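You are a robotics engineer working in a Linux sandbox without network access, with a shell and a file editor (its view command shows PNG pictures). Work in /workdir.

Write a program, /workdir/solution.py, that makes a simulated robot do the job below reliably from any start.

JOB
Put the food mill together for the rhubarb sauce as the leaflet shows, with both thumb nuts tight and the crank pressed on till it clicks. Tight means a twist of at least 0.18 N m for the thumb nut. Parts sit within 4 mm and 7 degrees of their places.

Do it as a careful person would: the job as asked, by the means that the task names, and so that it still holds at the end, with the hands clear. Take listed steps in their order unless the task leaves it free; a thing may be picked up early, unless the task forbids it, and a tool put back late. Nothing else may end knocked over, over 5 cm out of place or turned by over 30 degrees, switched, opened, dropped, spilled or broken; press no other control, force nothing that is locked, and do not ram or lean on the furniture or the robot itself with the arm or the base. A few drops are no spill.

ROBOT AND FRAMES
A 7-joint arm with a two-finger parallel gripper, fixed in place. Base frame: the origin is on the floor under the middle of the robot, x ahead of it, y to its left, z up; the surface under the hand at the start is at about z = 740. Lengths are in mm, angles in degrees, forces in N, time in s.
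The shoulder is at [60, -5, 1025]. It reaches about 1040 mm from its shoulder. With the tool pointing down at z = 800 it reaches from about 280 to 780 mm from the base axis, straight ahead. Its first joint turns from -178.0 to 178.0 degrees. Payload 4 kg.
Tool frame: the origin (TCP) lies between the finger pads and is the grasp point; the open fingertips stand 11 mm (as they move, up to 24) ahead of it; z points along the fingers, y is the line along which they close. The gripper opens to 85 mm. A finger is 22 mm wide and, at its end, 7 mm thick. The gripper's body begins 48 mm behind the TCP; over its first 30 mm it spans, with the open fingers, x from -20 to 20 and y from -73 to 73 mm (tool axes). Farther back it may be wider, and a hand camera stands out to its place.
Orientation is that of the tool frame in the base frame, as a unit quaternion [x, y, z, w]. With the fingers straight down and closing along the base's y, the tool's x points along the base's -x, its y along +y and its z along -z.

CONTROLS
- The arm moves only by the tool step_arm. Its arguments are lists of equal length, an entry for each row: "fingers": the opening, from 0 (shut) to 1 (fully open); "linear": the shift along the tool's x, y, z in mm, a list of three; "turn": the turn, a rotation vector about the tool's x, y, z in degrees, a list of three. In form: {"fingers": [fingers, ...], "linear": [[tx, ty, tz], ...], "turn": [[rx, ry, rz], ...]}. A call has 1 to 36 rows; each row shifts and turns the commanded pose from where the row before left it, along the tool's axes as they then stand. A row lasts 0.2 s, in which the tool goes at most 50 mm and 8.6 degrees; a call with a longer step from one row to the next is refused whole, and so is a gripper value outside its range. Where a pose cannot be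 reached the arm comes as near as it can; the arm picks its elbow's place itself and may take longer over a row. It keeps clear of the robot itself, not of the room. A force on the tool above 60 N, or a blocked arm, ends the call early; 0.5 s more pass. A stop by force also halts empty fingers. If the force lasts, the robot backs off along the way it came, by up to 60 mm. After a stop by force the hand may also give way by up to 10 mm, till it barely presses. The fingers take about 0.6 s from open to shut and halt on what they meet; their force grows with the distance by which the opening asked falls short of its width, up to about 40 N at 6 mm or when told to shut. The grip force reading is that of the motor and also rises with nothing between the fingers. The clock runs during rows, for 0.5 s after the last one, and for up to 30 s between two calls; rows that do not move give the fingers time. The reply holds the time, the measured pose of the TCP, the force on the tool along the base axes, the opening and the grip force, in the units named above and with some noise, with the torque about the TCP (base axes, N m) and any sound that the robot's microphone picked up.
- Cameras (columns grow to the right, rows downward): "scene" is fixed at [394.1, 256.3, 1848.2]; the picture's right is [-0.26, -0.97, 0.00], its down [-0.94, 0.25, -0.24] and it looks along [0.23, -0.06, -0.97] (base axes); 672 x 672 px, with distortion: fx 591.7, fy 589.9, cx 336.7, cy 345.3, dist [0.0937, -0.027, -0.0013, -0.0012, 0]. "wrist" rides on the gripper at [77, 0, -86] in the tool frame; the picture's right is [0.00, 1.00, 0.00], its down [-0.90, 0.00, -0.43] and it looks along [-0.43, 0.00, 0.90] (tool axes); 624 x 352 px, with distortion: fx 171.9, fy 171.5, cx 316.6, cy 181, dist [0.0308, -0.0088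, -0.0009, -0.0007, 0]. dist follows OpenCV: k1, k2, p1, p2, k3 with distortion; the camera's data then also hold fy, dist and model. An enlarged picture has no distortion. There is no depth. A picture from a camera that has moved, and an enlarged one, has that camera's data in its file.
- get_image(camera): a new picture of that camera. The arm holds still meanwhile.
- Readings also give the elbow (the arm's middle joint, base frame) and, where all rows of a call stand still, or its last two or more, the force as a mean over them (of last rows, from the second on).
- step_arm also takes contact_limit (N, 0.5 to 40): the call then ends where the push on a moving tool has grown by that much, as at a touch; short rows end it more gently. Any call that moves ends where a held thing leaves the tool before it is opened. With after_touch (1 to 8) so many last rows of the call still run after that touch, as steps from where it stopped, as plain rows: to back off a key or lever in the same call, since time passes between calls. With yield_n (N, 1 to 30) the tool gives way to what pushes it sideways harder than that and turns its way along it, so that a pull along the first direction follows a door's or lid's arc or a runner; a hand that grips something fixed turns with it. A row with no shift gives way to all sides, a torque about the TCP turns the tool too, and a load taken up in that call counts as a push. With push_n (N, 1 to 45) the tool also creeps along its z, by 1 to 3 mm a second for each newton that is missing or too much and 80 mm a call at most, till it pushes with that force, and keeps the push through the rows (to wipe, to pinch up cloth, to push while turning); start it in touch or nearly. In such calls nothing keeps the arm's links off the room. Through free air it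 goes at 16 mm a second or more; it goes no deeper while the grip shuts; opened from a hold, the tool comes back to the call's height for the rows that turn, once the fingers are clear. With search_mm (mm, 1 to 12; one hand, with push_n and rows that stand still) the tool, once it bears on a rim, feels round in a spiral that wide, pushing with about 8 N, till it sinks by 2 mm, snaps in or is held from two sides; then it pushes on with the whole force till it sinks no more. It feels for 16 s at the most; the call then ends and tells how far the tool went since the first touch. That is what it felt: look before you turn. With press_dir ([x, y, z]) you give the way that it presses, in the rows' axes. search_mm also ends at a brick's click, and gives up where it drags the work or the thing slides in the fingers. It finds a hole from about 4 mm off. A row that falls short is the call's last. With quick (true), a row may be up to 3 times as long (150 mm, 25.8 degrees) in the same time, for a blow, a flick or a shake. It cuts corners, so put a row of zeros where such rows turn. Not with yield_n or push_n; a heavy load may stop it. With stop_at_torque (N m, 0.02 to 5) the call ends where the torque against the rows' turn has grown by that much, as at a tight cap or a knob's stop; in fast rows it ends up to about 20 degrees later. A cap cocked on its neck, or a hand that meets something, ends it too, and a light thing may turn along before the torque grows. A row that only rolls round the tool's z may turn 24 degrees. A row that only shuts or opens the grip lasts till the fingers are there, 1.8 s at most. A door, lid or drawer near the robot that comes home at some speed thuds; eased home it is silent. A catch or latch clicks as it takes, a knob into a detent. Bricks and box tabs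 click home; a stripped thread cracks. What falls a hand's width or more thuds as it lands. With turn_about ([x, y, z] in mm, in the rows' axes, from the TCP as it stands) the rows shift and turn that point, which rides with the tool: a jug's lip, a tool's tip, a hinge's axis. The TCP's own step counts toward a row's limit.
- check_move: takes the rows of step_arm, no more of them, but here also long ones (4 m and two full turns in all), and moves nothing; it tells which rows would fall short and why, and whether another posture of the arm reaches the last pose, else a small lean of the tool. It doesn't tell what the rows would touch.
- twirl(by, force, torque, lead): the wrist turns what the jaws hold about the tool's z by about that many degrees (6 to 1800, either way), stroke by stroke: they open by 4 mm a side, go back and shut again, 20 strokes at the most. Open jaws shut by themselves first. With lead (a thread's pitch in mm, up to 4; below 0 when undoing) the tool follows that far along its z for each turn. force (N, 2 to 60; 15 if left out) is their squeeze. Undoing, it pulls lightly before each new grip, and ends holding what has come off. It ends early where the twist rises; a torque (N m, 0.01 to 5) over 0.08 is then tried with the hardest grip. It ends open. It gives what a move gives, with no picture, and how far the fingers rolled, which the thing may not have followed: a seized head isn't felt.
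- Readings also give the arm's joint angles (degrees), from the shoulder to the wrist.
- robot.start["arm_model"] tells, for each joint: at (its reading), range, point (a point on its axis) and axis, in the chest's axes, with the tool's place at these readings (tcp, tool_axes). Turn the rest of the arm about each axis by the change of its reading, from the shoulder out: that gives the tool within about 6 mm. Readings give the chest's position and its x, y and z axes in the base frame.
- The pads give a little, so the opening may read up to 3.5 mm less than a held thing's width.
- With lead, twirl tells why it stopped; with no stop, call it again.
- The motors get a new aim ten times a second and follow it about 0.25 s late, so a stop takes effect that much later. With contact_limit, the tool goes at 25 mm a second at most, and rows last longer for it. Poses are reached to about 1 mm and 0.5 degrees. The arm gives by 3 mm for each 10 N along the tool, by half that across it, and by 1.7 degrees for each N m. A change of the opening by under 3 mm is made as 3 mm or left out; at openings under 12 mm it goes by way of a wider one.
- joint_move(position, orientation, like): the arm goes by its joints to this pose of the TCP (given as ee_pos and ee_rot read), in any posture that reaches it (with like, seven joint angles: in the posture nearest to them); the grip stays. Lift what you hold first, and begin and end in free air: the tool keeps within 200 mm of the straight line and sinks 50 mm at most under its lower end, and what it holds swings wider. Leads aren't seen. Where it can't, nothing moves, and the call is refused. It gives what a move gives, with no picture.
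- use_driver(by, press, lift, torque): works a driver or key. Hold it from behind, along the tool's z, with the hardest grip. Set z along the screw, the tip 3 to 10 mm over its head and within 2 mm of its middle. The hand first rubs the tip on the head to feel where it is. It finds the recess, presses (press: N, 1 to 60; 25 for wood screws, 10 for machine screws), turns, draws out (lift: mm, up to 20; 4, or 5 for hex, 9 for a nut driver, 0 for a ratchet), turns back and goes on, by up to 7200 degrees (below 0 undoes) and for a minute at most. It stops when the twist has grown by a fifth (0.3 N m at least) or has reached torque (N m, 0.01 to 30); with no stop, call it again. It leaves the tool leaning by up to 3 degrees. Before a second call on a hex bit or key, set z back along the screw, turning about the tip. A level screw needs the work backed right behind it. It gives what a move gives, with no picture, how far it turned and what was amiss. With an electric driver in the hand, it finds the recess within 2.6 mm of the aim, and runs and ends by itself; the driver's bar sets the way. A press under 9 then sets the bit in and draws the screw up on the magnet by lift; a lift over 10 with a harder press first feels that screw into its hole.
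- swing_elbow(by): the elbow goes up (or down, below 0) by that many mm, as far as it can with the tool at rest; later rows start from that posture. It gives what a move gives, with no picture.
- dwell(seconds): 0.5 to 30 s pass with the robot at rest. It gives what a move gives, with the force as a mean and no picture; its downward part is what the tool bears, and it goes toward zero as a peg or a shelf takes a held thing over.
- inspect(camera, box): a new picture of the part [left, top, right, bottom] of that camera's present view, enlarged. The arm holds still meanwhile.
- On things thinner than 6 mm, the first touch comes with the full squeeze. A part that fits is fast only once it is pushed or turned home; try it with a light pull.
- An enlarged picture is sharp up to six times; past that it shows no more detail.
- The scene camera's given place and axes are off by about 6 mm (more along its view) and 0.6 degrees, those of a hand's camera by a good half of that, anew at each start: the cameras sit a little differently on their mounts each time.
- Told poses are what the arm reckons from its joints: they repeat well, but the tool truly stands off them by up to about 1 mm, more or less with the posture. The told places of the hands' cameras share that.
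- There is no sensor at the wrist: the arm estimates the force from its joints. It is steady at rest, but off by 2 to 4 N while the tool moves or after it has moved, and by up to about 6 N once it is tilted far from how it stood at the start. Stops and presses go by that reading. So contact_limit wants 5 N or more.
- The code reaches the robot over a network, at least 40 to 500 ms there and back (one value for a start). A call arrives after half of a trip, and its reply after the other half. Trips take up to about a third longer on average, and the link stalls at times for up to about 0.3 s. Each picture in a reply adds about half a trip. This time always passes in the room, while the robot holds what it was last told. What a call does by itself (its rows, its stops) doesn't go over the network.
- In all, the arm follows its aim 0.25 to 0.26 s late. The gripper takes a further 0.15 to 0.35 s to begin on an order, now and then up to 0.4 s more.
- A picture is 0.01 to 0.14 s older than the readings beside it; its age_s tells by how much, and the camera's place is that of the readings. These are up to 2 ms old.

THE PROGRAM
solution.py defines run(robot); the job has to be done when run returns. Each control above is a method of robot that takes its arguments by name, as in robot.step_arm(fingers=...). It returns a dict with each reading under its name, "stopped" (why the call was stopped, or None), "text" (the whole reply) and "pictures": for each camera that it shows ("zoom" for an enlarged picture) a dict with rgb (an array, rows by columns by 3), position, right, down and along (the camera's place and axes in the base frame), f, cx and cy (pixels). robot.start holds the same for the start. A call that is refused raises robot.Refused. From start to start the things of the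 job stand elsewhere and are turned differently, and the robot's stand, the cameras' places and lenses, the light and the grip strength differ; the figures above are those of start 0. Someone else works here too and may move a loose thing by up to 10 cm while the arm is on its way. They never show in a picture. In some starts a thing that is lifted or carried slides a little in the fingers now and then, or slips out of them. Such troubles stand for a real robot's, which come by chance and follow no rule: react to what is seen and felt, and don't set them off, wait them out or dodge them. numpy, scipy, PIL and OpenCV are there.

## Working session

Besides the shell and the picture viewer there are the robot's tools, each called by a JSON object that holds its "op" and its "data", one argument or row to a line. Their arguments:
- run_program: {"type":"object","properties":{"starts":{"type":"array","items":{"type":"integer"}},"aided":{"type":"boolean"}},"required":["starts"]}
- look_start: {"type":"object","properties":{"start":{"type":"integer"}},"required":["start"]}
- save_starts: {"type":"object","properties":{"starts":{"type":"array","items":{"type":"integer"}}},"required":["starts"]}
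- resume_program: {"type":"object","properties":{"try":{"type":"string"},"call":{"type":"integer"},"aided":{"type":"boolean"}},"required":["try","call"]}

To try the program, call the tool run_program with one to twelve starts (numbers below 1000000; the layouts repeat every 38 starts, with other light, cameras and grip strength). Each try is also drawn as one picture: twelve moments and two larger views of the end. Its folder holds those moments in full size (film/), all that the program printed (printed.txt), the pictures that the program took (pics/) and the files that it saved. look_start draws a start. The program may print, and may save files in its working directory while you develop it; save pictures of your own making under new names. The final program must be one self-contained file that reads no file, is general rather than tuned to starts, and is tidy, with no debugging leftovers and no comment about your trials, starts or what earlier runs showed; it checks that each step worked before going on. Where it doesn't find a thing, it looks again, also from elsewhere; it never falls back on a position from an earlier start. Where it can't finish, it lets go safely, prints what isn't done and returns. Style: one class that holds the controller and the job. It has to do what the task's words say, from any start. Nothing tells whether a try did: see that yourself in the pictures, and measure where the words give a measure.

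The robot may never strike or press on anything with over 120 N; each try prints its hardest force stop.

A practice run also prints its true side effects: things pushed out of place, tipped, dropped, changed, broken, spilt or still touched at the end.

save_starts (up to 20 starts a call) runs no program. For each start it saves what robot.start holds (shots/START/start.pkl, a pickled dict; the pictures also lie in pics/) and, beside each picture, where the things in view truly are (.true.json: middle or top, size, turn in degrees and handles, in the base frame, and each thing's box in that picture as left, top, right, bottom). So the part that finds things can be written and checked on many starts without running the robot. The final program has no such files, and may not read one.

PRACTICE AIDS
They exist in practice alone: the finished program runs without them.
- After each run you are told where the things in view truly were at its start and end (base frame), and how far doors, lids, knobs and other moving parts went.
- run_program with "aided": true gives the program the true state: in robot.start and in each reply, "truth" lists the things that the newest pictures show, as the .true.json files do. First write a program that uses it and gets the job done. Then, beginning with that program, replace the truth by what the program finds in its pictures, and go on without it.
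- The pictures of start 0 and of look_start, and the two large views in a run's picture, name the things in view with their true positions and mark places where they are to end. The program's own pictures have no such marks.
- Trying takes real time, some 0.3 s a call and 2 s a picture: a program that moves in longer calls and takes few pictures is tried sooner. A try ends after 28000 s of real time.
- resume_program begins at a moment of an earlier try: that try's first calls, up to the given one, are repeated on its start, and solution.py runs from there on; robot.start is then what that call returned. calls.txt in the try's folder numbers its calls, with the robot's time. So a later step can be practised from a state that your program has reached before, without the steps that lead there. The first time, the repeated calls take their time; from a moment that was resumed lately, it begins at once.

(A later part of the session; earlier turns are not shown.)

```bash
cd /workdir && cat src/g_mill.py
```

```text
# ---------------------------------------------------------------- the controller and the job

class FoodMill:
    """Finds the parts, plans holds and paths, and assembles the mill.  A step that goes wrong raises
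    RuntimeError; it is then begun anew from what the cameras show."""

    def __init__(self, robot):
        self.robot, self.reply = robot, robot.start
        self.aim, self.asked_opening = self.tool, 85.0
        self.lenses = robot.start["pictures"]
        self.wrist_mount = inv(self.tool) @ self.camera_pose(self.lenses["wrist"])
        self.corrections = {"wrist": np.eye(4), "scene": np.eye(4)}
        self.things, self.refuted, self.shunned = [], [], []
        self.held, self.in_hand = None, None
        self.wall, self.clicked = -320.0, False

    # ------------------------------------------------------------ what stands where

    def fitted(self, kind):
        return [t for t in self.things if t.kind is kind and t.fitted]

    def loose(self, kind):
        """The things of this kind that lie about; one that lies on the mill is in the way and comes first."""
        things = [t for t in self.things if t.kind is kind and not t.fitted and t is not self.held]
        return sorted(things, key=on_table)

    def doubtful(self):
        """The tall loose parts that were only faintly seen."""
        return [t for t in self.loose(LEG) + self.loose(PADDLE) if not t.sure]

    def fixtures(self):
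        """Points of the holders, pegs and rests on the boards."""
        clouds = [apply(t.T, t.kind.shape.cloud) for t in self.loose(PARTS_BOARD) + self.loose(PAN_BOARD)]
        points = np.concatenate(clouds + [np.zeros((0, 3))])
        return points[points[:, 2] > BOARD + 2]

    def forget(self, *things):
        self.things = [t for t in self.things if all(t is not other for other in things)]

    def refute(self, thing):
        self.forget(thing)
        self.refuted.append(thing)

    @property
    def mill(self):
        """The part by which the whole mill is best seen."""
        return (self.fitted(BRIDGE) or self.fitted(PAN) or self.fitted(STAND))[0]

    def move_mill(self, D):
        for thing in self.things:
            if thing.fitted:
                thing.T = D @ thing.T

    def places(self, step):
        """The poses that the step's part may take; in a far mill the bridge must point somewhat at the robot."""
        base = self.fitted(step.base)[0].T
        if step.base is not STAND:
            base = pose(base[:3, 3], rotvec(self.fitted(PAN)[0].T))
        poses, span = [base @ pose(step.at, yaw * Z) for yaw in step.yaws], (base[:3, 3] - SHOULDER) * [1, 1, 0]
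        return [T for T in poses if step.kind is not PAN or norm(span) < 665 or abs(T[:3, 0] @ unit(span)) > 0.3]

    # ------------------------------------------------------------ moving

    @property
    def tool(self):
        return pose(self.reply["ee_pos"], Rotation.from_quat(self.reply["ee_rot"]).as_rotvec(degrees=True))

    @property
    def opening(self):
        return float(np.clip(self.reply["width"], 0, 85))

    def note(self, reply, aim):
        """Takes in the reply to a move that was to end at aim; tells why it stopped early, if it did."""
        self.reply = reply
        self.clicked |= any(sound in str(reply.get("heard")) for sound in ("snap", "click"))
        self.aim = self.tool if reply["stopped"] or aim is None else aim
        return reply["stopped"]

    def follow(self, poses, **options):
        """One row for each pose.  The arm takes shifts in tenths of a millimetre, so each row makes up for
        the rounding of the one before."""
        pivot = pose(options.get("turn_about", (0, 0, 0)))
        for first in range(0, len(poses), 36):
            T, shifts, turns = self.aim @ pivot, [], []
            for goal in poses[first:first + 36]:
                D = inv(T) @ goal @ pivot
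                shifts.append(D[:3, 3].round(1).tolist())
                turns.append(rotvec(D).round(2).tolist())
                T = T @ pose(shifts[-1], turns[-1])
            fingers = [self.asked_opening / 85] * len(shifts)
            reply = self.robot.step_arm(fingers=fingers, linear=shifts, turn=turns, **options)
            if stopped := self.note(reply, T @ inv(pivot)):
                return stopped
        return None

    def glide(self, goal, speed=100.0, **options):
        """Goes straight to the goal at speed mm a second."""
        D = inv(self.aim) @ goal
        n = int(max(norm(D[:3, 3]) / (0.2 * speed), norm(rotvec(D)) / 8)) + 1
        return self.follow([between(self.aim, goal, (i + 1) / n) for i in range(n)], **options)

    def set_fingers(self, opening):
        self.asked_opening = float(opening)
        self.follow([self.aim] * 2)

    def obstacles(self, without=None):
        """Points all over the things; a doubtful one is given a wide berth."""
        clouds = [apply(t.T, t.kind.shape.cloud) for t in self.things if t is not without and t is not self.held]
        clouds += [WIDE_BERTH + apply(t.T, t.kind.middle) * [1, 1, 0] for t in self.doubtful()]
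        points = np.concatenate(clouds + [np.zeros((1, 3))])
        return Record(points=np.asfortranarray(points, np.float32), tree=cKDTree(points))

    def load(self):
        """Points of the held part; if it was not seen where it should be, in every way that it may have swung."""
        if not self.held:
            return None
        return np.concatenate([apply(PADS @ spin(swing, Y) @ inv(PADS) @ self.in_hand, self.held.kind.shape.cloud[::3])
                               for swing in ([0] if self.held.sure else range(-90, 91, 30))])

    def clearance(self, T, opening, obstacles, load=None):
        """The least gap, up to 35, between the room and the hand at T with the points load in it."""
        gripper = hand(round(opening))
        corners = np.r_[apply(T, np.r_[gripper.cloud, CAMERA_BOX.cloud]), [wrist_of(T) - 70 * Y]]
        A = inv(T).astype(np.float32)
        x, y, z = points = A[:3, :3] @ obstacles.points.T + A[:3, 3:]
        near = points[:, (np.abs(x - 20) < 115) & (np.abs(y) < 110) & (np.abs(z + 130) < 190)].T
        gap = min(35, *corners.min(0)[1:] - [self.wall, TABLE], box_gap(np.r_[gripper.boxes, CAMERA_BOX.boxes], near))
        if load is not None:
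            points = apply(T, load)
            gap = min(gap, points[:, 2].min() - TABLE, *obstacles.tree.query(points, distance_upper_bound=35)[0])
        return gap

    def raised(self, T, level):
        """T lifted to the level, away from a near wall, and drawn in toward the shoulder as far as that takes."""
        lift = max(level - T[2, 3], 0)
        room = min(T[1, 3] - 30, wrist_of(T)[1]) - self.wall
        T = shifted(T, [0, np.clip(110 - room, 0, max(lift - 24, 0) / 2), lift])
        for _ in range(40):
            span = wrist_of(T) - SHOULDER
            if posture(T) is not None or norm(span[:2]) < 300:
                break
            T = shifted(T, -8 * unit(span * [1, 1, 0]))
        return T

    def route(self, goal):
        """Poses that lead to the goal through free air when the joints go evenly from one to the next."""
        obstacles, load = self.obstacles(), self.load()
        ends = [(T[:3, 3], self.clearance(T, self.opening, obstacles, load)) for T in (self.tool, goal)]

        def free(A, qa, B, qb):
            offset = A[:3, 3] - tool_at(qa)[:3, 3]
            for s in spread(max(np.abs(qb - qa).max() * 3, norm(B[:3, 3] - A[:3, 3])), 14):
                T = shifted(tool_at(qa + s * (qb - qa)), (1 - s) * offset)
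                need = min(margin, *[gap - 3 + margin / 200 * norm(T[:3, 3] - at) for at, gap in ends])
                if self.clearance(T, self.opening, obstacles, load) < need:
                    return False
            return True

        def ladder(T, q):
            rungs = [self.raised(T, level) for level in range(840, 1200, 50) if level > T[2, 3] + 15]
            rungs.append(self.raised(pose([520, 60, 1100], rotvec(T)), 1110))
            return [(T, q)] + [(P, up) for P in rungs if (up := posture(P)) is not None and free(T, q, P, up)]

        start, end = (self.tool, np.array(self.reply["joint angles"])), (goal, posture(goal))
        if end[1] is None:
            raise RuntimeError("the hand cannot reach there")
        for margin in (25 if self.held else 33, 15, 8):
            if free(*start, *end):
                return [goal]
            pairs = itertools.product(ladder(*start), ladder(*end))
            for a, b in sorted(pairs, key=lambda pair: sum((T[2, 3] - TABLE) ** 2 for T, _ in pair)):
                if free(*a, *b):
                    return [T for T, _ in (a, b) if T is not start[0] and T is not goal] + [goal]
        raise RuntimeError("no free way for the hand")

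    def swing(self, T, q):
        """Goes by the joints to the pose T in the posture q, in halves where the way bends much or is refused.
        A part is carried slowly, row by row."""
        now = np.array(self.reply["joint angles"])
        A, half, B = (tool_at(now + s * (q - now)) for s in (0, 0.5, 1))
        if norm((half - (A + B) / 2)[:3, 3]) > 40 or self.held and np.abs(q - now).max() > 90:
            self.swing(half, (now + q) / 2)
            return self.swing(T, q)
        rows = int(max(norm((B - A)[:3, 3]) / 16, np.abs(q - now).sum() / 8))
        if self.held and rows > 1:
            errors = inv(A) @ self.aim, inv(B) @ T
            poses = [tool_at(now + s * (q - now)) @ between(*errors, s) for s in np.linspace(0, 1, rows + 2)[1:]]
            if stopped := self.follow(poses):
                raise RuntimeError(stopped)
        try:
            stopped = self.note(self.robot.joint_move(
                position=T[:3, 3].tolist(), orientation=Rotation.from_matrix(T[:3, :3]).as_quat().tolist(),
                like=q.tolist()), T)
        except self.robot.Refused:
            stopped = self.glide(T, contact_limit=15)
        left = np.abs(q - self.reply["joint angles"]).max()
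        if stopped or norm(T[:3, 3] - self.tool[:3, 3]) > 10 or left > max(40, 0.8 * np.abs(q - now).max()):
            raise RuntimeError(stopped or "the arm did not get there")

    def travel(self, goal):
        for T in self.route(goal):
            self.swing(T, posture(T))
        self.note(self.robot.dwell(seconds=0.5), self.aim)

    def rise(self):
        """Takes the hand straight up till it and its load are in free air."""
        obstacles, load = self.obstacles(), self.load()
        poses = []
        for lift in range(8, 130, 8):
            poses.append(self.raised(self.aim, self.aim[2, 3] + lift) if lift > 16 else shifted(self.aim, lift * Z))
            if lift > 30 and self.clearance(poses[-1], self.opening, obstacles, load) > 16:
                break
        if stopped := self.follow(poses):
            raise RuntimeError(stopped)

    def park(self):
        """Takes the arm out of the scene camera's way: to the left, unless that camera looks from there."""
        high = self.raised(self.tool, 1000)
        if self.tool[2, 3] < 980 and posture(high) is not None:
            self.travel(high)
        x, y = self.eye("scene")[:2, 3]
        side, radius = (-45, 220) if x < 80 and y > 300 else (90, 340)
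        self.travel(pose(SHOULDER + radius * heading(side) + 35 * Z, side * Z) @ spin(180, X))

    # ------------------------------------------------------------ looking

    @staticmethod
    def camera_pose(picture):
        return frame(picture["position"], picture["down"], picture["along"])

    def eye(self, camera, tool=None):
        told = (self.camera_pose(self.lenses[camera]) if camera == "scene"
                else (self.tool if tool is None else tool) @ self.wrist_mount)
        return told @ self.corrections[camera]

    def enlarge(self, camera, low, high):
        picture = self.robot.inspect(camera=camera, box=[int(v) for v in (*low, *high)])["pictures"]["zoom"]
        return Record(rgb=picture["rgb"], T=self.camera_pose(picture) @ self.corrections[camera], f=picture["f"],
                      centre=np.array([picture["cx"], picture["cy"]]), camera=camera, fields={},
                      doubt=0.25 if camera == "wrist" else 1.5, others=[(hand(round(self.opening)), self.tool)])

    def zoom(self, camera, points, margin):
        """An enlarged view of the points with a margin round them."""
        lens = self.lenses[camera]
        local = apply(inv(self.eye(camera)), np.reshape(points, (-1, 3)))
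        flat = np.clip(local / np.maximum(local[:, 2:], 20), -2, 2) * [1, 1, 0] + Z
        matrix = np.array([[lens["f"], 0, lens["cx"]], [0, lens.get("fy", lens["f"]), lens["cy"]], Z])
        pixels = cv2.projectPoints(flat, 0 * Z, 0 * Z, matrix, np.array(lens.get("dist", [0] * 5), float))[0][:, 0]
        pad, size = margin * lens["f"] / max(local[:, 2].mean(), 20), lens["rgb"].shape[1::-1]
        low, high = np.clip(pixels.min(0) - pad, 0, size), np.clip(pixels.max(0) + pad, 0, size)
        if (high - low).min() < 8:
            raise RuntimeError(f"the {camera} camera cannot see there")
        return self.enlarge(camera, low, high)

    def tiles(self, camera):
        """Enlarged views that together cover what the camera sees of the work area."""
        lens = self.lenses[camera]
        size = np.array(lens["rgb"].shape[1::-1])
        whole = Record(T=self.eye(camera), f=lens["f"], centre=np.array([lens["cx"], lens["cy"]]))
        for cell in itertools.product(range(4), repeat=2):
            low, high = (np.clip(np.add(cell, k) * size / 4 + 4 * k - 2, 0, size) for k in (0, 1))
            ground = on_level(whole, list(itertools.product(*zip(low, high))), BOARD)
            if (ground.max(0) > WORK_AREA[0] - 1).all() and (ground.min(0) < WORK_AREA[1] + 1).all():
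                yield self.enlarge(camera, low, high)

    def find(self, kind, count, tiles, plan):
        """The likeliest things of this kind in the pictures, leaving out those that a close look has refuted."""
        found = [thing for thing in candidates(kind, tiles, plan, count, self.loose(PAN_BOARD))
                 if all(t.kind is not kind or mismatch(kind, t.T, thing.T)[0] > 15 for t in self.refuted)]
        return sorted(found, key=lambda thing: -thing.merit)[:count]

    def find_setting(self, tiles, plan):
        """Finds the leaflet, the two boards, the wall beside them, and the stand."""
        for leaflet in self.find(LEAFLET, 1, tiles, plan):
            self.forget(*self.loose(LEAFLET))
            self.things.append(leaflet)
            strike_out(plan, apply(leaflet.T, LEAFLET.shape.cloud), 14)
        pairs = [(a, b) for a, b in itertools.permutations(self.find(PARTS_BOARD, 3, tiles, plan), 2)
                 if (b.T - a.T)[1, 3] > 400]
        if pairs:
            boards = max(pairs, key=lambda pair: sum(t.merit for t in pair))
            self.forget(*self.loose(PARTS_BOARD), *self.loose(PAN_BOARD))
            for thing, kind in zip(boards, (PARTS_BOARD, PAN_BOARD)):
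                thing.kind, thing.T = kind, fit(kind, levelled(thing.T, TABLE), thing.views,
< truncated lines 287-679 >
...))) for spot, turn in upright if tilt_of(part.T) > 20]
        return [[resting(kind, *pair) for pair in pairs] for pairs in (upright, *lying, as_it_is) if pairs]

    def set_down(self):
        """Leaves the held part on a board; by feel alone if it cannot be seen how it sits in the fingers."""
        part = self.held
        for goals in self.rests(part):
            index = self.best_goal(goals, part.grip.G, part.grip.width, 40, self.obstacles())[1]
            if index is not None:
                hovers = [shifted(goals[index], height * Z) @ G for G in (inv(self.in_hand), part.grip.G)
                          for height in (min(25 + part.kind.radius, 70), 40)]
                self.travel(min(hovers, key=lambda T: posture(T) is None))
                for height, speed in ((5, 25), (-0.6, 6)) if self.see_hold() else ((0, 10),):
                    if self.glide(shifted(goals[index], height * Z) @ inv(self.in_hand), speed, contact_limit=7):
                        break
                return self.let_go()
        raise RuntimeError(f"no way to set the {part.kind.name} down")

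    def pick(self, step):
        """Gets the step's part into a hold that suits its place.  Where there is no such hold, or where
        a nut lies askew or cannot be had by its flats, the part is first set down anew."""
        kind = step.kind
        for handling in range(5):
            part = self.locate(kind)
            grip = self.plan_hold(part, fitting_grips(kind), self.places(step), step.clear + 20, twists_of(kind))
            if not grip or kind is NUT and tilt_of(part.T) > ASKEW and handling < 2:
                rests = self.rests(part)[:1] if grip else self.rests(part)
                grips = (self.plan_hold(part, righting_grips(kind), goals, 40) for goals in rests)
                if righting := next(filter(None, grips), None):
                    self.take(part, righting)
                    self.set_down()
                    continue
            if not grip:
                break
            self.take(part, grip)
            if kind is not NUT or self.opening < ACROSS_FLATS or handling > 1:
                return
            self.set_down()
        raise RuntimeError(f"no way to take hold of the {kind.name}")

    # ------------------------------------------------------------ the job

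    def feel_in(self, seat, entry):
        """Lowers the hand to the seat, trying a little aside where the held part meets a rim;
        tells whether the part went in."""
        def gap():
            return (self.tool - seat)[2, 3]

        enough = np.clip(entry / 2, 2.5, 5)
        self.glide(shifted(seat, -2 * Z), 6, contact_limit=7)
        for aside in [0 * X] + [r * heading(a) for r in (1.2, 2.4) for a in (0, 180, 60, 240, 120, 300)]:
            if not enough < gap() < entry + 5 or not self.holding():
                break
            self.follow([shifted(seat, (gap() + 1.5) * Z), shifted(seat, (gap() + 2) * Z + aside)])
            self.glide(shifted(seat, aside - 2 * Z), 6, contact_limit=8)
        return gap() <= enough

    def twist(self, axis, angle):
        """Turns the hand clockwise about the upright through the point axis, following the thread;
        gives the angle that it came to."""
        start, turns = self.aim, np.linspace(0, angle, int(abs(angle) / 8.4) + 2)[1:]
        self.follow([pose(axis - THREAD_PITCH * a / 360 * Z, -a * Z) @ pose(-axis) @ start for a in turns],
                    turn_about=apply(inv(start), axis).round(1).tolist())
        return -rotvec(self.aim @ inv(start))[2]

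    def start_thread(self, seat):
        """Sets the held nut on its stud and gives it a first twist.  Tells whether the thread has taken,
        so that the bridge follows a light pull; if not, the twist is undone."""
        bridge, axis, views = self.mill, (seat @ self.in_hand)[:3, 3], []
        self.glide(seat, 15)
        self.held.turned = self.twist(axis, max(twists_of(NUT)))
        low = shifted(self.aim, (self.tool - self.aim)[2, 3] * Z)
        across = np.copysign(1, (axis - self.eye("wrist")[:3, 3]) @ bridge.T[:3, 1]) * bridge.T[:3, 1]
        for pull in (1.5 * Z, 5 * Z + 2 * across):
            self.glide(shifted(low, pull), 10)
            views.append(self.view_of(bridge))
        edges = apply(bridge.T, outline_in(views[0], BRIDGE.shape, bridge.T)[0])
        edges = edges[np.linalg.norm(edges - axis, axis=1) < 45]
        if went_along(*views, np.concatenate([edges + aside * across for aside in np.arange(-4, 4.1, 0.5)])) < 0.3:
            self.twist(axis, -10 - self.held.turned)
            return False
        self.glide(low, 10)
        return True

    def insert(self, step):
        """Brings the held part over its place and lowers it in; a nut is only started on its thread.
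        A part that leaves the fingers right there is first looked for in its place."""
        kind, grip, hover = step.kind, self.held.grip, step.clear + 18
        index = self.best_goal(self.places(step), grip.G, grip.width, hover, self.obstacles(), twists_of(kind))[1]
        if index is None:
            self.set_down()
            raise RuntimeError(f"this hold on the {kind.name} no longer suits its place")

        def over(height):
            return self.places(step)[index] @ pose(height * Z) @ inv(self.in_hand)

        self.travel(over(hover))
        if not self.check_mill():
            self.locate_mill()
            self.travel(over(hover))
        if not self.see_hold():
            self.set_down()
            raise RuntimeError(f"the {kind.name} slid in the fingers on its way")
        self.glide(over(hover - 6), 25)
        self.clicked = False
        blocked = self.glide(over(step.entry + 4), 20, contact_limit=8)
        went_in = not blocked and (self.start_thread(over(0)) if kind is NUT else self.feel_in(over(0), step.entry))
        if self.holding() and not went_in:
            self.shunned.append(over(0))
            raise RuntimeError(f"the {kind.name} did not go in")
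        self.held.T, self.held.fitted = self.places(step)[index], True

    def stroke(self, nut, start, angle):
        """One turn of a nut and back.  Gives the twist that it took: the fall in torque as the fingers open."""
        def torque():
            lever = np.cross(axis - self.reply["ee_pos"], self.reply["contact_force"]) / 1000
            return self.reply["ft_torque"][2] - lever[2]

        axis = nut.T[:3, 3]
        if norm((self.tool - start)[:2, 3]) > 0.9 or (np.abs(self.aim - start) > [0.01, 0.01, 0.01, 0.3]).any():
            self.swing(start, posture(start))
        self.set_fingers(21 if angle > SHORT_STROKE else 0)
        if self.opening < 22.6 and self.reply["gripper_force"] < 5 or self.opening < 18:
            raise RuntimeError("the thumb nut is not between the fingers")
        angle = self.twist(axis, angle)
        nut.turned += angle
        loaded = torque()
        self.set_fingers(37)
        taken = loaded - torque()
        self.twist(axis, -angle)
        return taken

    def plan_strokes(self, nut):
        """The pose from which the hand turns the nut, and how far it can turn from there."""
        obstacles, goals = self.obstacles(nut), [nut.T @ spin(yaw) for yaw in range(0, 360, 15)]
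        for sweep in (120, 90, 60):
            plans = [(*self.best_goal(goals, g.G, 25, 30, obstacles, range(0, sweep + 1, 30)), g)
                     for g in stem_grips(10 * Z, 25, (5, 2), 40, [0])]
            _, index, grip = min(plans, key=lambda plan: plan[0] + plan[2].cost)
            if index is not None:
                return goals[index] @ grip.G, sweep
        raise RuntimeError("no way to turn the thumb nut")

    def tighten(self, nut, level):
        """Runs the nut down to the level in long strokes, then goes on in short ones till it takes the full twist;
        their length varies, as the twist shows only where the pads bear on the nut's corners.  The reading is
        coarse, so two more strokes follow, and further ones if they leave the legs leaning."""
        nut.T = pose([*nut.T[:2, 3], level])
        start, sweep = self.plan_strokes(nut)
        self.set_fingers(37)
        self.travel(shifted(start, 30 * Z))
        self.reach_for(NUT, start)
        taken, hard = 0, 0
        for count in range(THREAD_TURNS * 360 // sweep + 30):
            left = THREAD_TURNS * 360 - nut.turned
            angle = np.clip(0 if taken > SEATED else left, SHORT_STROKE - 10 * count % 27, sweep)
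            taken = self.stroke(nut, start, angle)
            hard += taken > SEATED and left < sweep
            if taken > TIGHT - 0.01 * np.clip(hard - 3, 0, 6) and angle <= SHORT_STROKE:
                break
        else:
            raise RuntimeError("the thumb nut does not come tight")
        for extra in range(5):
            self.stroke(nut, start, SHORT_STROKE - 5)
            if extra and self.check_mill():
                break
        self.rise()

    def press(self, crank):
        """Presses on the middle of the crank's hub with the shut fingers, harder and harder, till it clicks."""
        obstacles, grips = self.obstacles(), stem_grips(18 * Z, 0, [0], 20, range(0, 360, 30))
        poses = [crank.T @ g.G @ pose(9 * np.sign(g.pitch) * X) for g in grips]
        costs = [self.ease(shifted(T, 4 * Z), 0, 26 * Z, obstacles) for T in poses]
        if min(costs) == np.inf:
            raise RuntimeError("no way to press on the crank")
        T = poses[np.argmin(costs)]
        self.set_fingers(0)
        self.travel(shifted(T, 30 * Z))
        self.glide(shifted(T, 3 * Z), 25, contact_limit=8)
        while not self.clicked and self.reply["contact_force"][2] < 48 and self.tool[2, 3] > T[2, 3] - 12:
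            if self.glide(shifted(self.aim, (T - self.tool)[:3, 3] * [0.7, 0.7, 0] - 2 * Z), 15):
                break
        self.rise()
        if not self.clicked:
            raise RuntimeError("the crank did not click")

    def confirm(self, part):
        """Looks whether the part sits in its place; before it counts as amiss, the mill is measured anew."""
        kind, sunk = part.kind, THREAD_PITCH * min(part.turned / 360, THREAD_TURNS)
        for anew in (False, True):
            if anew:
                self.locate_mill()
            place = min(self.places(part.step), key=lambda T: norm(rotvec(inv(T) @ part.T)))
            part.T = place = shifted(place, -sunk * Z)
            self.look_at(part, anew=anew)
            if (T := self.measure(part)) is None and (T := self.measure(part, search=True)) is None:
                part.fitted = False
                continue
            distance, angle = mismatch(kind, T, place)
            if kind is NUT:
                distance = norm((T - place)[:2, 3]) - 2
            part.fitted = distance < 3.8 and angle < (6.5 if kind.radius > 20 else 20)
            part.T = place if part.fitted and kind is BRIDGE else T
            if part.fitted:
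                return
        if T is None:
            self.forget(part)
        raise RuntimeError(f"the {kind.name} does not sit in its place")

    def screw_down(self, nut):
        level = self.places(nut.step)[0][2, 3] - THREAD_PITCH * THREAD_TURNS - 0.5
        self.tighten(nut, level)
        self.confirm(nut)
        if nut.T[2, 3] > level + 2:
            nut.turned = 360 * (THREAD_TURNS - (nut.T[2, 3] - level - 1) / THREAD_PITCH)
            raise RuntimeError("the thumb nut is not down on the bridge")

    def do_step(self, step):
        kind = step.kind
        if not self.held and not self.loose(PARTS_BOARD):
            self.survey()
        self.locate_mill()
        part = next((t for t in self.fitted(kind) if t.step is step), None)
        if not part:
            if not self.held:
                self.pick(step)
            part = self.held
            part.step, part.tries, part.turned = step, part.tries + 1, 0
            self.insert(step)
            self.let_go()
        if kind is CRANK and self.clicked:
            return
        self.confirm(part)
        if kind is NUT:
            self.screw_down(part)
        if kind is CRANK:
            self.press(part)

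    def reseat_pan(self):
        """A jolt can leave the pan perched on the top of a leg; pushed toward that leg by the shaft, it drops back."""
        pan = self.fitted(PAN)[0]
        for beyond in (0, 2, 4):
            self.look_at(pan, anew=True)
            T = self.measure(pan, search=True)
            if T is None or not 4 < tilt_of(T) < 10:
                return
            way, obstacles = unit((max(apply(T, SOCKETS), key=Z.dot) - T[:3, 3]) * [1, 1, 0]), self.obstacles()
            grips = stem_grips(apply(T, 88 * Z) + 9 * way, 40, [8], 30, [bearing(way) - 90, bearing(way) + 90])
            start = min((g.G for g in grips), key=lambda P: self.ease(P, 40, 30 * Z, obstacles))
            self.set_fingers(40)
            self.travel(shifted(start, 30 * Z))
            self.reach_for(PAN, start)
            self.glide(shifted(start, (23 + beyond) * way), 8, contact_limit=8)
            self.glide(shifted(start, 10 * way), 8)
            self.rise()

    def recover(self):
        """Frees the hand after something went wrong, looks where things are if a part was lost,
        and gives up a hold that has not worked."""
        if self.held and self.held.fitted:
            self.release()
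        lost = self.held and not self.holding()
        if lost:
            self.forget(self.held)
            self.held = None
        if not self.held and self.asked_opening < self.opening - 1:
            self.set_fingers(min(self.opening + 12, 85))
        self.rise()
        if lost:
            self.survey()
        if self.held and self.held.tries > (self.held.kind is not NUT):
            self.set_down()
        if not self.held and self.fitted(BRIDGE):
            self.reseat_pan()

    def persist(self, action, *arguments):
        """Tries the action a few times; tells whether it came off."""
        for attempt in range(9):
            try:
                if attempt:
                    self.recover()
                action(*arguments)
                return True
            except (RuntimeError, ValueError, IndexError, cv2.error, self.robot.Refused) as trouble:
                print(f"Setback: {trouble}")
        return False

    def withdraw(self):
        if self.held:
            self.set_down()
        self.park()

    def assemble(self):
        to_do = list(STEPS)
        if all(self.persist(action) for action in (self.calibrate_cameras, self.survey, self.locate_mill)):
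            while to_do and self.persist(self.do_step, to_do[0]):
                to_do.pop(0)
        if to_do:
            self.persist(self.recover)
        self.persist(self.withdraw)
        print("Not done: " + ", ".join(s.kind.name for s in to_do) if to_do else "The food mill is put together.")


def run(robot):
    FoodMill(robot).assemble()
```

```bash
cd /workdir && sed -n 285,682p src/g_mill.py
```

```text
            for thing, kind in zip(boards, (PARTS_BOARD, PAN_BOARD)):
                thing.kind, thing.T = kind, fit(kind, levelled(thing.T, TABLE), thing.views,
                                                (20, 20, 0.01, 0.001, 0.001, 2), (25, 15, 10, 5, 3, 2, 1.2))[0]
            self.things += boards
            self.wall = boards[0].T[1, 3] - 300
        for seen in self.find(STAND, 1, tiles, plan):
            if not self.fitted(STAND):
                seen.fitted = True
                self.things.append(seen)
            old = self.fitted(STAND)[0].T
            new = pose([*seen.T[:2, 3], old[2, 3]], rotvec(old)) @ spin(wrap(rotvec(inv(old) @ seen.T)[2], 120))
            if seen.sure and max(mismatch(STAND, new, old)) > 4:
                self.move_mill(new @ inv(old))

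    def survey(self, camera="scene", only=None):
        """Looks over the table for all the things that are not yet in the mill, or for one kind only."""
        if camera == "scene":
            self.park()
        tiles = list(self.tiles(camera))
        plan = plan_view(tiles)
        if only is None:
            self.find_setting(tiles, plan)
        ground = on_level(plan, np.argwhere(plan.open[::5, ::5])[:, ::-1] * 5, BOARD)
        covered = hidden(hand(round(self.opening)), *(apply(inv(self.tool), p) for p in (ground, plan.T[:3, 3])))
        for parts_board in self.loose(PARTS_BOARD):
            covered |= (np.abs(ground - parts_board.T[:3, 3] - TABLE_MIDDLE) > TABLE_REACH).any(1)
        strike_out(plan, ground[covered], 4)
        for thing in self.things:
            if thing.fitted or thing.kind is LEAFLET or only and thing.kind is not only and thing.kind.radius < 150:
                strike_out(plan, apply(thing.T, thing.kind.shape.cloud), 14 if thing.kind is LEAFLET else 5)
        for kind, count in INVENTORY:
            old = self.loose(kind)
            count += len(old) - sum(t.kind is kind for t in self.things)
            if kind is NUT:
                strike_out(plan, self.fixtures(), 3)
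            if count and (only or kind) is kind:
                found = self.find(kind, count, tiles, plan)
                found += [t for t in old if all(mismatch(kind, t.T, new.T)[0] > 35 for new in found)]
                self.forget(*old)
                for thing in found[:count]:
                    self.things.append(thing)
                    strike_out(plan, apply(thing.T, kind.shape.cloud), 4)

    def sightings(self, kind):
        """The likeliest loose part of this kind, again and again: as it is known, as the scene camera shows it,
        then as the hand's camera shows it from all over the table."""
        yield from self.loose(kind)[:1]
        for _ in range(2):
            self.survey()
            if not self.loose(kind):
                break
            yield self.loose(kind)[0]
        for x, y in ((430, -100), (600, -100), (600, 330), (430, 420)):
            self.travel(pose([x, y, 1060], -12 * Y) @ spin(180, X))
            self.survey("wrist", kind)
            yield from self.loose(kind)[:1]
        self.refuted = []
        raise RuntimeError(f"the {kind.name} is nowhere to be seen")

    def screens(self, part, eye, tool):
        """The things that may stand between the eye and the part, with their poses."""
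        middle, out = apply(part.T, part.kind.middle), []
        for thing in self.things:
            T = tool @ self.in_hand if thing is self.held else thing.T
            aside = norm(np.cross(apply(T, thing.kind.middle) - middle, unit(eye - middle)))
            if thing is not part and thing.kind.radius < 150 and aside < thing.kind.radius + part.kind.radius:
                out.append((thing.kind.shape, T))
        return out

    def view_of(self, part, camera="wrist", margin=12):
        least = (45 if camera == "scene" else 30) - part.kind.radius
        view = self.zoom(camera, apply(part.T, part.kind.shape.cloud[::5]), max(margin, least))
        view.others += self.screens(part, view.T[:3, 3], self.tool)
        return view

    def outlook(self, part):
        """A pose of the hand that shows much of the part, from another side than its views so far."""
        kind, obstacles, load = part.kind, self.obstacles(), self.load()
        middle = apply(part.T, kind.middle)
        base = pose(middle, bearing(middle - SHOULDER) * Z)
        ahead, options = 85 + 0.9 * kind.radius + (2 * self.held.kind.radius if self.held else 0), []
        for lean, roll, aside in itertools.product((0, 15, 30, 45), range(-135, 136, 45), (-0.4, 0, 0.4)):
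            back = pose([-95 if self.held else -45, aside * ahead, -ahead])
            T = base @ spin(-lean, Y) @ spin(roll) @ spin(180, X) @ back
            q = posture(T)
            if q is not None:
                sight = self.eye("wrist", T)[:3, 3] - middle
                apart = min([angle_between(sight, v.T[:3, 3] - middle) for v in part.views], default=35)
                options.append((0.5 * lean + np.abs(q - self.reply["joint angles"]).max() / 8 + 3 * max(32 - apart, 0)
                                + abs(angle_between(sight, Z) - 20), T))
        best = (np.inf, None)
        for cost, T in sorted(options, key=lambda option: option[0]):
            if cost < best[0] and self.clearance(T, self.opening, obstacles, load) > 20:
                eye = self.eye("wrist", T)[:3, 3]
                seen = len(contours(kind.shape, part.T, eye, self.screens(part, eye, T))[0])
                cost += 100 * (1 - seen / len(contours(kind.shape, part.T, eye)[0]))
                best = min(best, (cost, T), key=lambda option: option[0])
        if best[1] is None:
            raise RuntimeError(f"no place from which to look at the {kind.name}")
        return best[1]

    def look_at(self, *parts, anew=False):
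        """Takes two views of each of the parts, which stand close together, with the hand's camera;
        with anew, from other sides than the last time."""
        for part in parts:
            part.views = part.views if anew else []
        for _ in range(2):
            self.travel(self.outlook(parts[0]))
            for part in parts:
                part.views.append(self.view_of(part))
        for part in parts:
            part.views = part.views[-2:]

    def measure(self, part, search=False, level=False):
        """The part's pose in its views, or None if it is not there.  With search, every way in which it
        may lie is tried; with level, it is known to stand upright at its old height."""
        kind, middle = part.kind, apply(part.T, part.kind.middle)
        slack = (10, 10, 1 if kind is STAND else 0.02, 0.02, 0.02, 10) if level else (10,) * 6

        def best_of(guesses):
            return best_fit(fit(kind, levelled(T, part.T[2, 3]) if level else T, part.views, slack, reaches)
                            for T in guesses for reaches in ((6, 5, 4, 3, 2, 1.2, 0.8), (2, 1.5, 1, 0.8)))

        T, share = best_of([part.T])
        stages = (rest_turns, 0.75 if kind.radius > 20 else 1), (all_turns, 0 if part.fitted else kind.proof)
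        for turns, enough in stages:
            if search and share < enough:
                T, share = best_of([T] + [guess for view in part.views
                                          for guess, _ in recognise(kind, view, middle, turns(kind), 14)])
        upright = with_axis(T @ pose(kind.middle), Z) @ pose(-kind.middle)
        if tilt_of(T) < (7 if kind.radius < 20 else 1.5):
            T = upright
        elif kind is NUT and tilt_of(T) < 25:
            upright, support = fit(kind, upright, part.views, (10, 10, 10, 0.02, 0.02, 10))
            T = upright if support > share - 0.05 else T
        return T if share > kind.proof and apply(T, kind.shape.cloud)[:, 2].min() > TABLE - 6 else None

    def verify(self, part):
        """Measures a loose part from close by; tells whether it is there, and forgets it if it is not."""
        self.look_at(part)
        T = self.measure(part, search=True)
        if T is None:
            self.refute(part)
            return False
        self.forget(part)
        part.T, part.sure = T, True
        self.things.append(part)
        return True

    def locate(self, kind):
        """A loose part of this kind, measured from close by, as are the doubtful things round it."""
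        part = next(filter(self.verify, self.sightings(kind)))
        for other in self.doubtful():
            if norm((other.T - part.T)[:2, 3]) < kind.radius + 130:
                self.verify(other)
        return part

    def locate_mill(self):
        """Measures where the mill stands, and the paddle in it, which has some play."""
        for _ in range(3):
            if self.fitted(STAND):
                mill = self.mill
                self.look_at(mill, *self.fitted(PADDLE))
                T = self.measure(mill, search=True, level=True)
                if T is not None:
                    turn = wrap(rotvec(inv(mill.T) @ T)[2], mill.kind.period)
                    self.move_mill(with_axis(pose(T[:3, 3], rotvec(mill.T)), Z) @ spin(turn) @ inv(mill.T))
                    for paddle in self.fitted(PADDLE):
                        if (T := self.measure(paddle, level=True)) is not None:
                            paddle.T = T
                    return
            self.survey()
        raise RuntimeError("the mill is not to be seen on its stand")

    def calibrate_cameras(self):
        """Works out how the cameras sit on their mounts, with the sieve's holes as the target."""
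        self.survey()
        disc = next(self.sightings(DISC))
        view, obstacles = self.view_of(disc, "scene"), self.obstacles()
        views = [(view, sight_disc(view, apply(disc.T, DISC.middle), 10)[0])]
        for roll, lean, at in ((135, 0, (20, 0, 200)), (70, 30, (40, 0, 130)), (45, 0, (20, 30, 100)),
                               (-45, 0, (20, 0, 90)), (-70, 30, (40, 0, 130)), (-135, 0, (20, -50, 160))):
            middle = apply(disc.T, DISC.middle)
            poses = [pose(middle, bearing(middle - SHOULDER) * Z) @ spin(-lean - more, Y) @ spin(roll) @ spin(180, X)
                     @ pose(-back * Z - at) for back in (0, 40) for more in (0, -10, 10, 20, 30)]
            poses = [T for T in poses if posture(T) is not None and self.clearance(T, self.opening, obstacles) > 30]
            if poses:
                self.travel(poses[0])
                leeway = 70 if len(views) == 1 else 25
                view = self.view_of(disc, margin=leeway)
                T, share = sight_disc(view, middle, leeway)
                if len(views) == 1:
                    if share < 0.6:
                        self.refute(disc)
                        raise RuntimeError("the sieve disc is not where it seems to be")
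                    offset = (T - disc.T)[:3, 3] * [1, 1, 0]
                    for thing in self.things:
                        thing.T = shifted(thing.T, offset)
                    obstacles = self.obstacles()
                views.append((view, T))
        corrections = calibrate(views, disc.T)
        if corrections is None:
            raise RuntimeError("the views of the sieve disc do not agree")
        self.park()
        self.corrections, self.things = corrections, []

    def check_mill(self):
        """Looks from where the hand is whether the mill still stands where it stood, and follows the bridge,
        which creeps a little on the legs after a nut was tightened."""
        mill, view = self.mill, self.view_of(self.mill)
        view.doubt = 0.01
        T, share = best_fit(fit(mill.kind, mill.T, [view], (5, 5, 1, 0.001, 0.001, 3), reaches)
                            for reaches in ((5, 3, 2, 1.2, 0.8), (1.5, 1, 0.8)))
        T = levelled(T, mill.T[2, 3])
        unmoved = share > 0.4 and max(mismatch(mill.kind, T, mill.T)) < 2.5
        if unmoved and share > 0.55 and mill.kind is BRIDGE:
            self.move_mill(T @ inv(mill.T))
        return unmoved

    def holding(self):
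        return self.opening > max(self.held.grip.width - 7, 1.0)

    def see_hold(self):
        """Makes sure that the part is in the fingers, and measures how it sits there; tells whether it could.
        Of a nut that has slid, one view does not show which way it went."""
        part, kind = self.held, self.held.kind
        if not self.holding():
            raise RuntimeError(f"the {kind.name} is not in the fingers")
        part.T = self.tool @ self.in_hand
        view, pads, small = self.view_of(part), self.tool @ PADS, kind.radius < 20
        view.doubt, reaches = 0.01, (3, 2, 1.2, 0.8, 0.5)
        if kind is BOWL or kind is PAN:
            slack = (0.1, 1, 2, 4, 6, 3)
        else:
            slack = (0.03, 0.05, 2, 0.2, 0.3 if small else 6, 1)
        starts = [shifted(pads @ spin(swing, Y) @ inv(pads) @ part.T, -slide * Z)
                  for slide in range(0, 9 if small else 17, 4) for swing in ([0] if small else [0, -8, 8])]
        fits = [fit(kind, T, [view], slack, reaches, part.T, pads) for T in starts]
        T, share = favouring_first(fits, 0.02)
        if kind is PAN:
            fits = [fit(kind, T @ spin(yaw), [view], (1, *slack[1:]), reaches, axes=pads) for yaw in (-7, -3.5, 3.5, 7)]
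            T, share = favouring_first([(T, share), *fits], 0.11)
        slid = abs((inv(self.tool) @ T @ part.grip.G)[2, 3])
        part.sure = share > min(kind.proof - 0.01, 0.48) and (kind is not NUT or slid < 2.5)
        if part.sure:
            part.T, self.in_hand = T, inv(self.tool) @ T
        return part.sure

    # ------------------------------------------------------------ taking and setting down

    def ease(self, T, opening, retreat, obstacles, gap=0.8, roll=0):
        """The cost of working with the hand at T, rolling on by roll and leaving by retreat; inf where it cannot.
        A hand that is to roll needs a well bent wrist."""
        poses = [shifted(T, s * retreat) for s in (0, 0.25, 0.5, 1)]
        postures = [posture(P) for P in poses]
        if any(q is None for q in postures) or np.ptp(postures, axis=0).max() > 40 or postures[0][6] - roll < -165:
            return np.inf
        room = np.inf
        for P in poses:
            if (room := min(room, self.clearance(P, opening, obstacles))) < gap:
                return np.inf
        stretch = max(norm(wrist_of(P) - SHOULDER) for P in poses)
        failures = sum(norm((T - P)[:3, 3]) < 20 and norm(rotvec(inv(P) @ T)) < 28 for P in self.shunned)
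        return (lean_cost(T) + max(stretch - 705, 0) + 4 * max(3 - room, 0) + max(abs(postures[0][6]) - 110, 0) / 5
                + max((45 if roll else 30) - postures[0][5], 0) + 60 * failures)

    def best_goal(self, goals, G, width, rise, obstacles, twists=(0,)):
        """The (cost, index) of the goal at which a part in the hold G is most easily set down and twisted;
        the further from the first goal, the dearer."""
        best = (np.inf, None)
        for i, goal in enumerate(goals):
            detour = norm((goal - goals[0])[:3, 3]) // 100 * 10
            cost = detour + lean_cost(goal @ G)
            for twist in twists:
                if cost < best[0] - 1:
                    cost = max(cost, detour + self.ease(goal @ spin(-twist) @ G, width + 12, rise * Z, obstacles,
                                                        roll=1.3 * max(twists) - 1.25 * twist))
            if cost < best[0] - 1:
                best = (cost, i)
        return best

    def plan_hold(self, part, grips, goals, rise, twists=(0,)):
        """The easiest grip that takes the part from where it lies to one of the goals, or None."""
        kind, obstacles, placings = part.kind, self.obstacles(part), {}
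        options = [(g.cost + lean_cost(T @ g.G) + lean_cost(goals[0] @ g.G), T, g)
                   for T in like_poses(kind, part.T) for g in grips]
        best, ground = (np.inf, None, None), min(apply(part.T, kind.shape.cloud)[:, 2].min(), BOARD + 1)
        for least, T, g in sorted(options, key=lambda option: option[0]):
            T, gripper = T @ g.G, hand(round(g.width + 6))
            if least >= best[0] - 1:
                break
            if (tilt_of(T) < 95 or apply(T, gripper.cloud)[:, 2].min() < ground - 1
                    or box_gap(gripper.boxes, apply(inv(g.G), kind.shape.cloud)) < 1.2):
                continue
            cost = g.cost + self.ease(T, g.width + 13, -45 * T[:3, 2], obstacles, 1.2)
            if cost < best[0]:
                G = g.G if kind.period else spin(-bearing(g.G[:3, 1])) @ g.G
                key = tuple(G.round(1).ravel())
                if key not in placings:
                    placings[key] = self.best_goal(goals, G, g.width, rise, obstacles, twists)[0]
                if cost + placings[key] < best[0]:
                    best = (cost + placings[key], T @ inv(G), Record(**vars(g) | {"G": G}))
        if best[2]:
            part.T = best[1]
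        return best[2]

    def reach_for(self, kind, T):
        """Brings the open fingers round a part; a pose at which they meet something is shunned from then on."""
        if self.glide(T, 25, contact_limit=9):
            self.shunned.append(T)
            self.glide(self.aim @ pose(-12 * Z), 25)
            raise RuntimeError(f"the hand met something on its way to the {kind.name}")

    def close_on(self, part, grip):
        """Shuts the fingers on the part; gives its pose in them.  A nut that is caught by its corners would roll,
        so it is taken again where, by the openings felt so far, its flats must be."""
        yaws, felt, obstacles = [0], {}, self.obstacles(part)
        if part.kind is NUT and tilt_of(part.T) <= ASKEW:
            yaws += [yaw for yaw in sorted(range(-33, 34, 2), key=abs)
                     if self.ease(part.T @ spin(yaw) @ grip.G, grip.width + 13, 30 * Z, obstacles) < np.inf]
        for _ in yaws[:5]:
            if felt:
                self.set_fingers(grip.width + 13)
            yaw = min(yaws, key=lambda flats: sum((nut_width(a - flats) - width) ** 2 for a, width in felt.items()))
            yaws.remove(yaw)
            self.reach_for(part.kind, part.T @ spin(yaw) @ grip.G)
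            in_hand = inv(self.tool) @ part.T @ spin(yaw)
            self.set_fingers(0)
            felt[yaw] = self.opening
            if self.opening < ACROSS_FLATS:
                break
        return shifted(in_hand, -(in_hand @ grip.G)[1, 3] * Y)

    def take(self, part, grip):
        """Grips and lifts the part, after a last look at it."""
        kind = part.kind
        self.set_fingers(grip.width + 13)
        self.travel(part.T @ grip.G @ pose(-45 * Z))
        view = self.view_of(part)
        view.doubt = 0.01
        T, share = fit(kind, part.T, [view], (1, 1, 0.03, 0.01, 0.01, 0.01), (2, 1.2, 0.8))
        if share < kind.proof - 0.1:
            raise RuntimeError(f"the {kind.name} is no longer where it was")
        part.T, part.grip, part.tries = T, grip, 0
        self.in_hand, self.held = self.close_on(part, grip), part
        low, lay_safe = self.aim, on_table(part)
        self.rise()
        if not self.see_hold():
            if lay_safe:
                self.glide(low, 10, contact_limit=7)
                self.let_go()
            else:
                self.set_down()
            raise RuntimeError(f"the {kind.name} slid in the fingers as it was lifted")

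    def release(self):
        part = self.held
        if not part.fitted:
            part.T = self.tool @ self.in_hand
        self.set_fingers(part.grip.width + 12)
        self.held = None

    def let_go(self):
        kind = self.held.kind
        self.release()
        if kind is BOWL or kind is PAN:
            self.glide(self.aim @ pose(-45 * Z), 60)
        else:
            self.rise()

    def free_spots(self, part):
        """Points on the boards that are well away from edges and other things, and near the part if may be."""
        points = self.obstacles(part).points
        clutter = cKDTree(points[points[:, 2] > BOARD + 2, :2])
        grid = [[x, y, 8] for x in range(-100, 101, 25) for y in range(-80, 81, 20)]
        spots = np.reshape([apply(t.T, grid) for t in self.loose(PARTS_BOARD) + self.loose(PAN_BOARD)], (-1, 3))
        room = clutter.query(spots[:, :2])[0]
        cost = (np.abs(np.linalg.norm((spots - SHOULDER)[:, :2], axis=1) - 540) / 4 - np.minimum(room, 110)
                + np.linalg.norm(spots - part.T[:3, 3], axis=1) / 6)
        chosen = []
        for i in np.argsort(cost):
            if room[i] > part.kind.radius + 15 and all(norm(spots[i] - other) > 90 for other in chosen):
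                chosen.append(spots[i])
        return chosen[:3]

    def rests(self, part):
        """Lists of poses in which the part can be left on a board: upright, on its side with its top to the robot,
        or tilted as it is."""
        kind, spots = part.kind, self.free_spots(part)
        if not spots:
            raise RuntimeError(f"no room to set the {kind.name} down")
        upright = [(spot, spin(yaw)) for spot in spots for yaw in range(0, 360, 20)]
        lying = [[(spot, spin(bearing(spot - SHOULDER) + yaw) @ side)
                  for spot in spots for yaw in (-15, -45, 15, -75) for side in sides] for sides in side_turns(kind)]
        as_it_is = [(spot, turn @ pose(turn=rotvec(part.T))) for spot, turn in upright if tilt_of(part.T) > 20]
        return [[resting(kind, *pair) for pair in pairs] for pairs in (upright, *lying, as_it_is) if pairs]

    def set_down(self):
```

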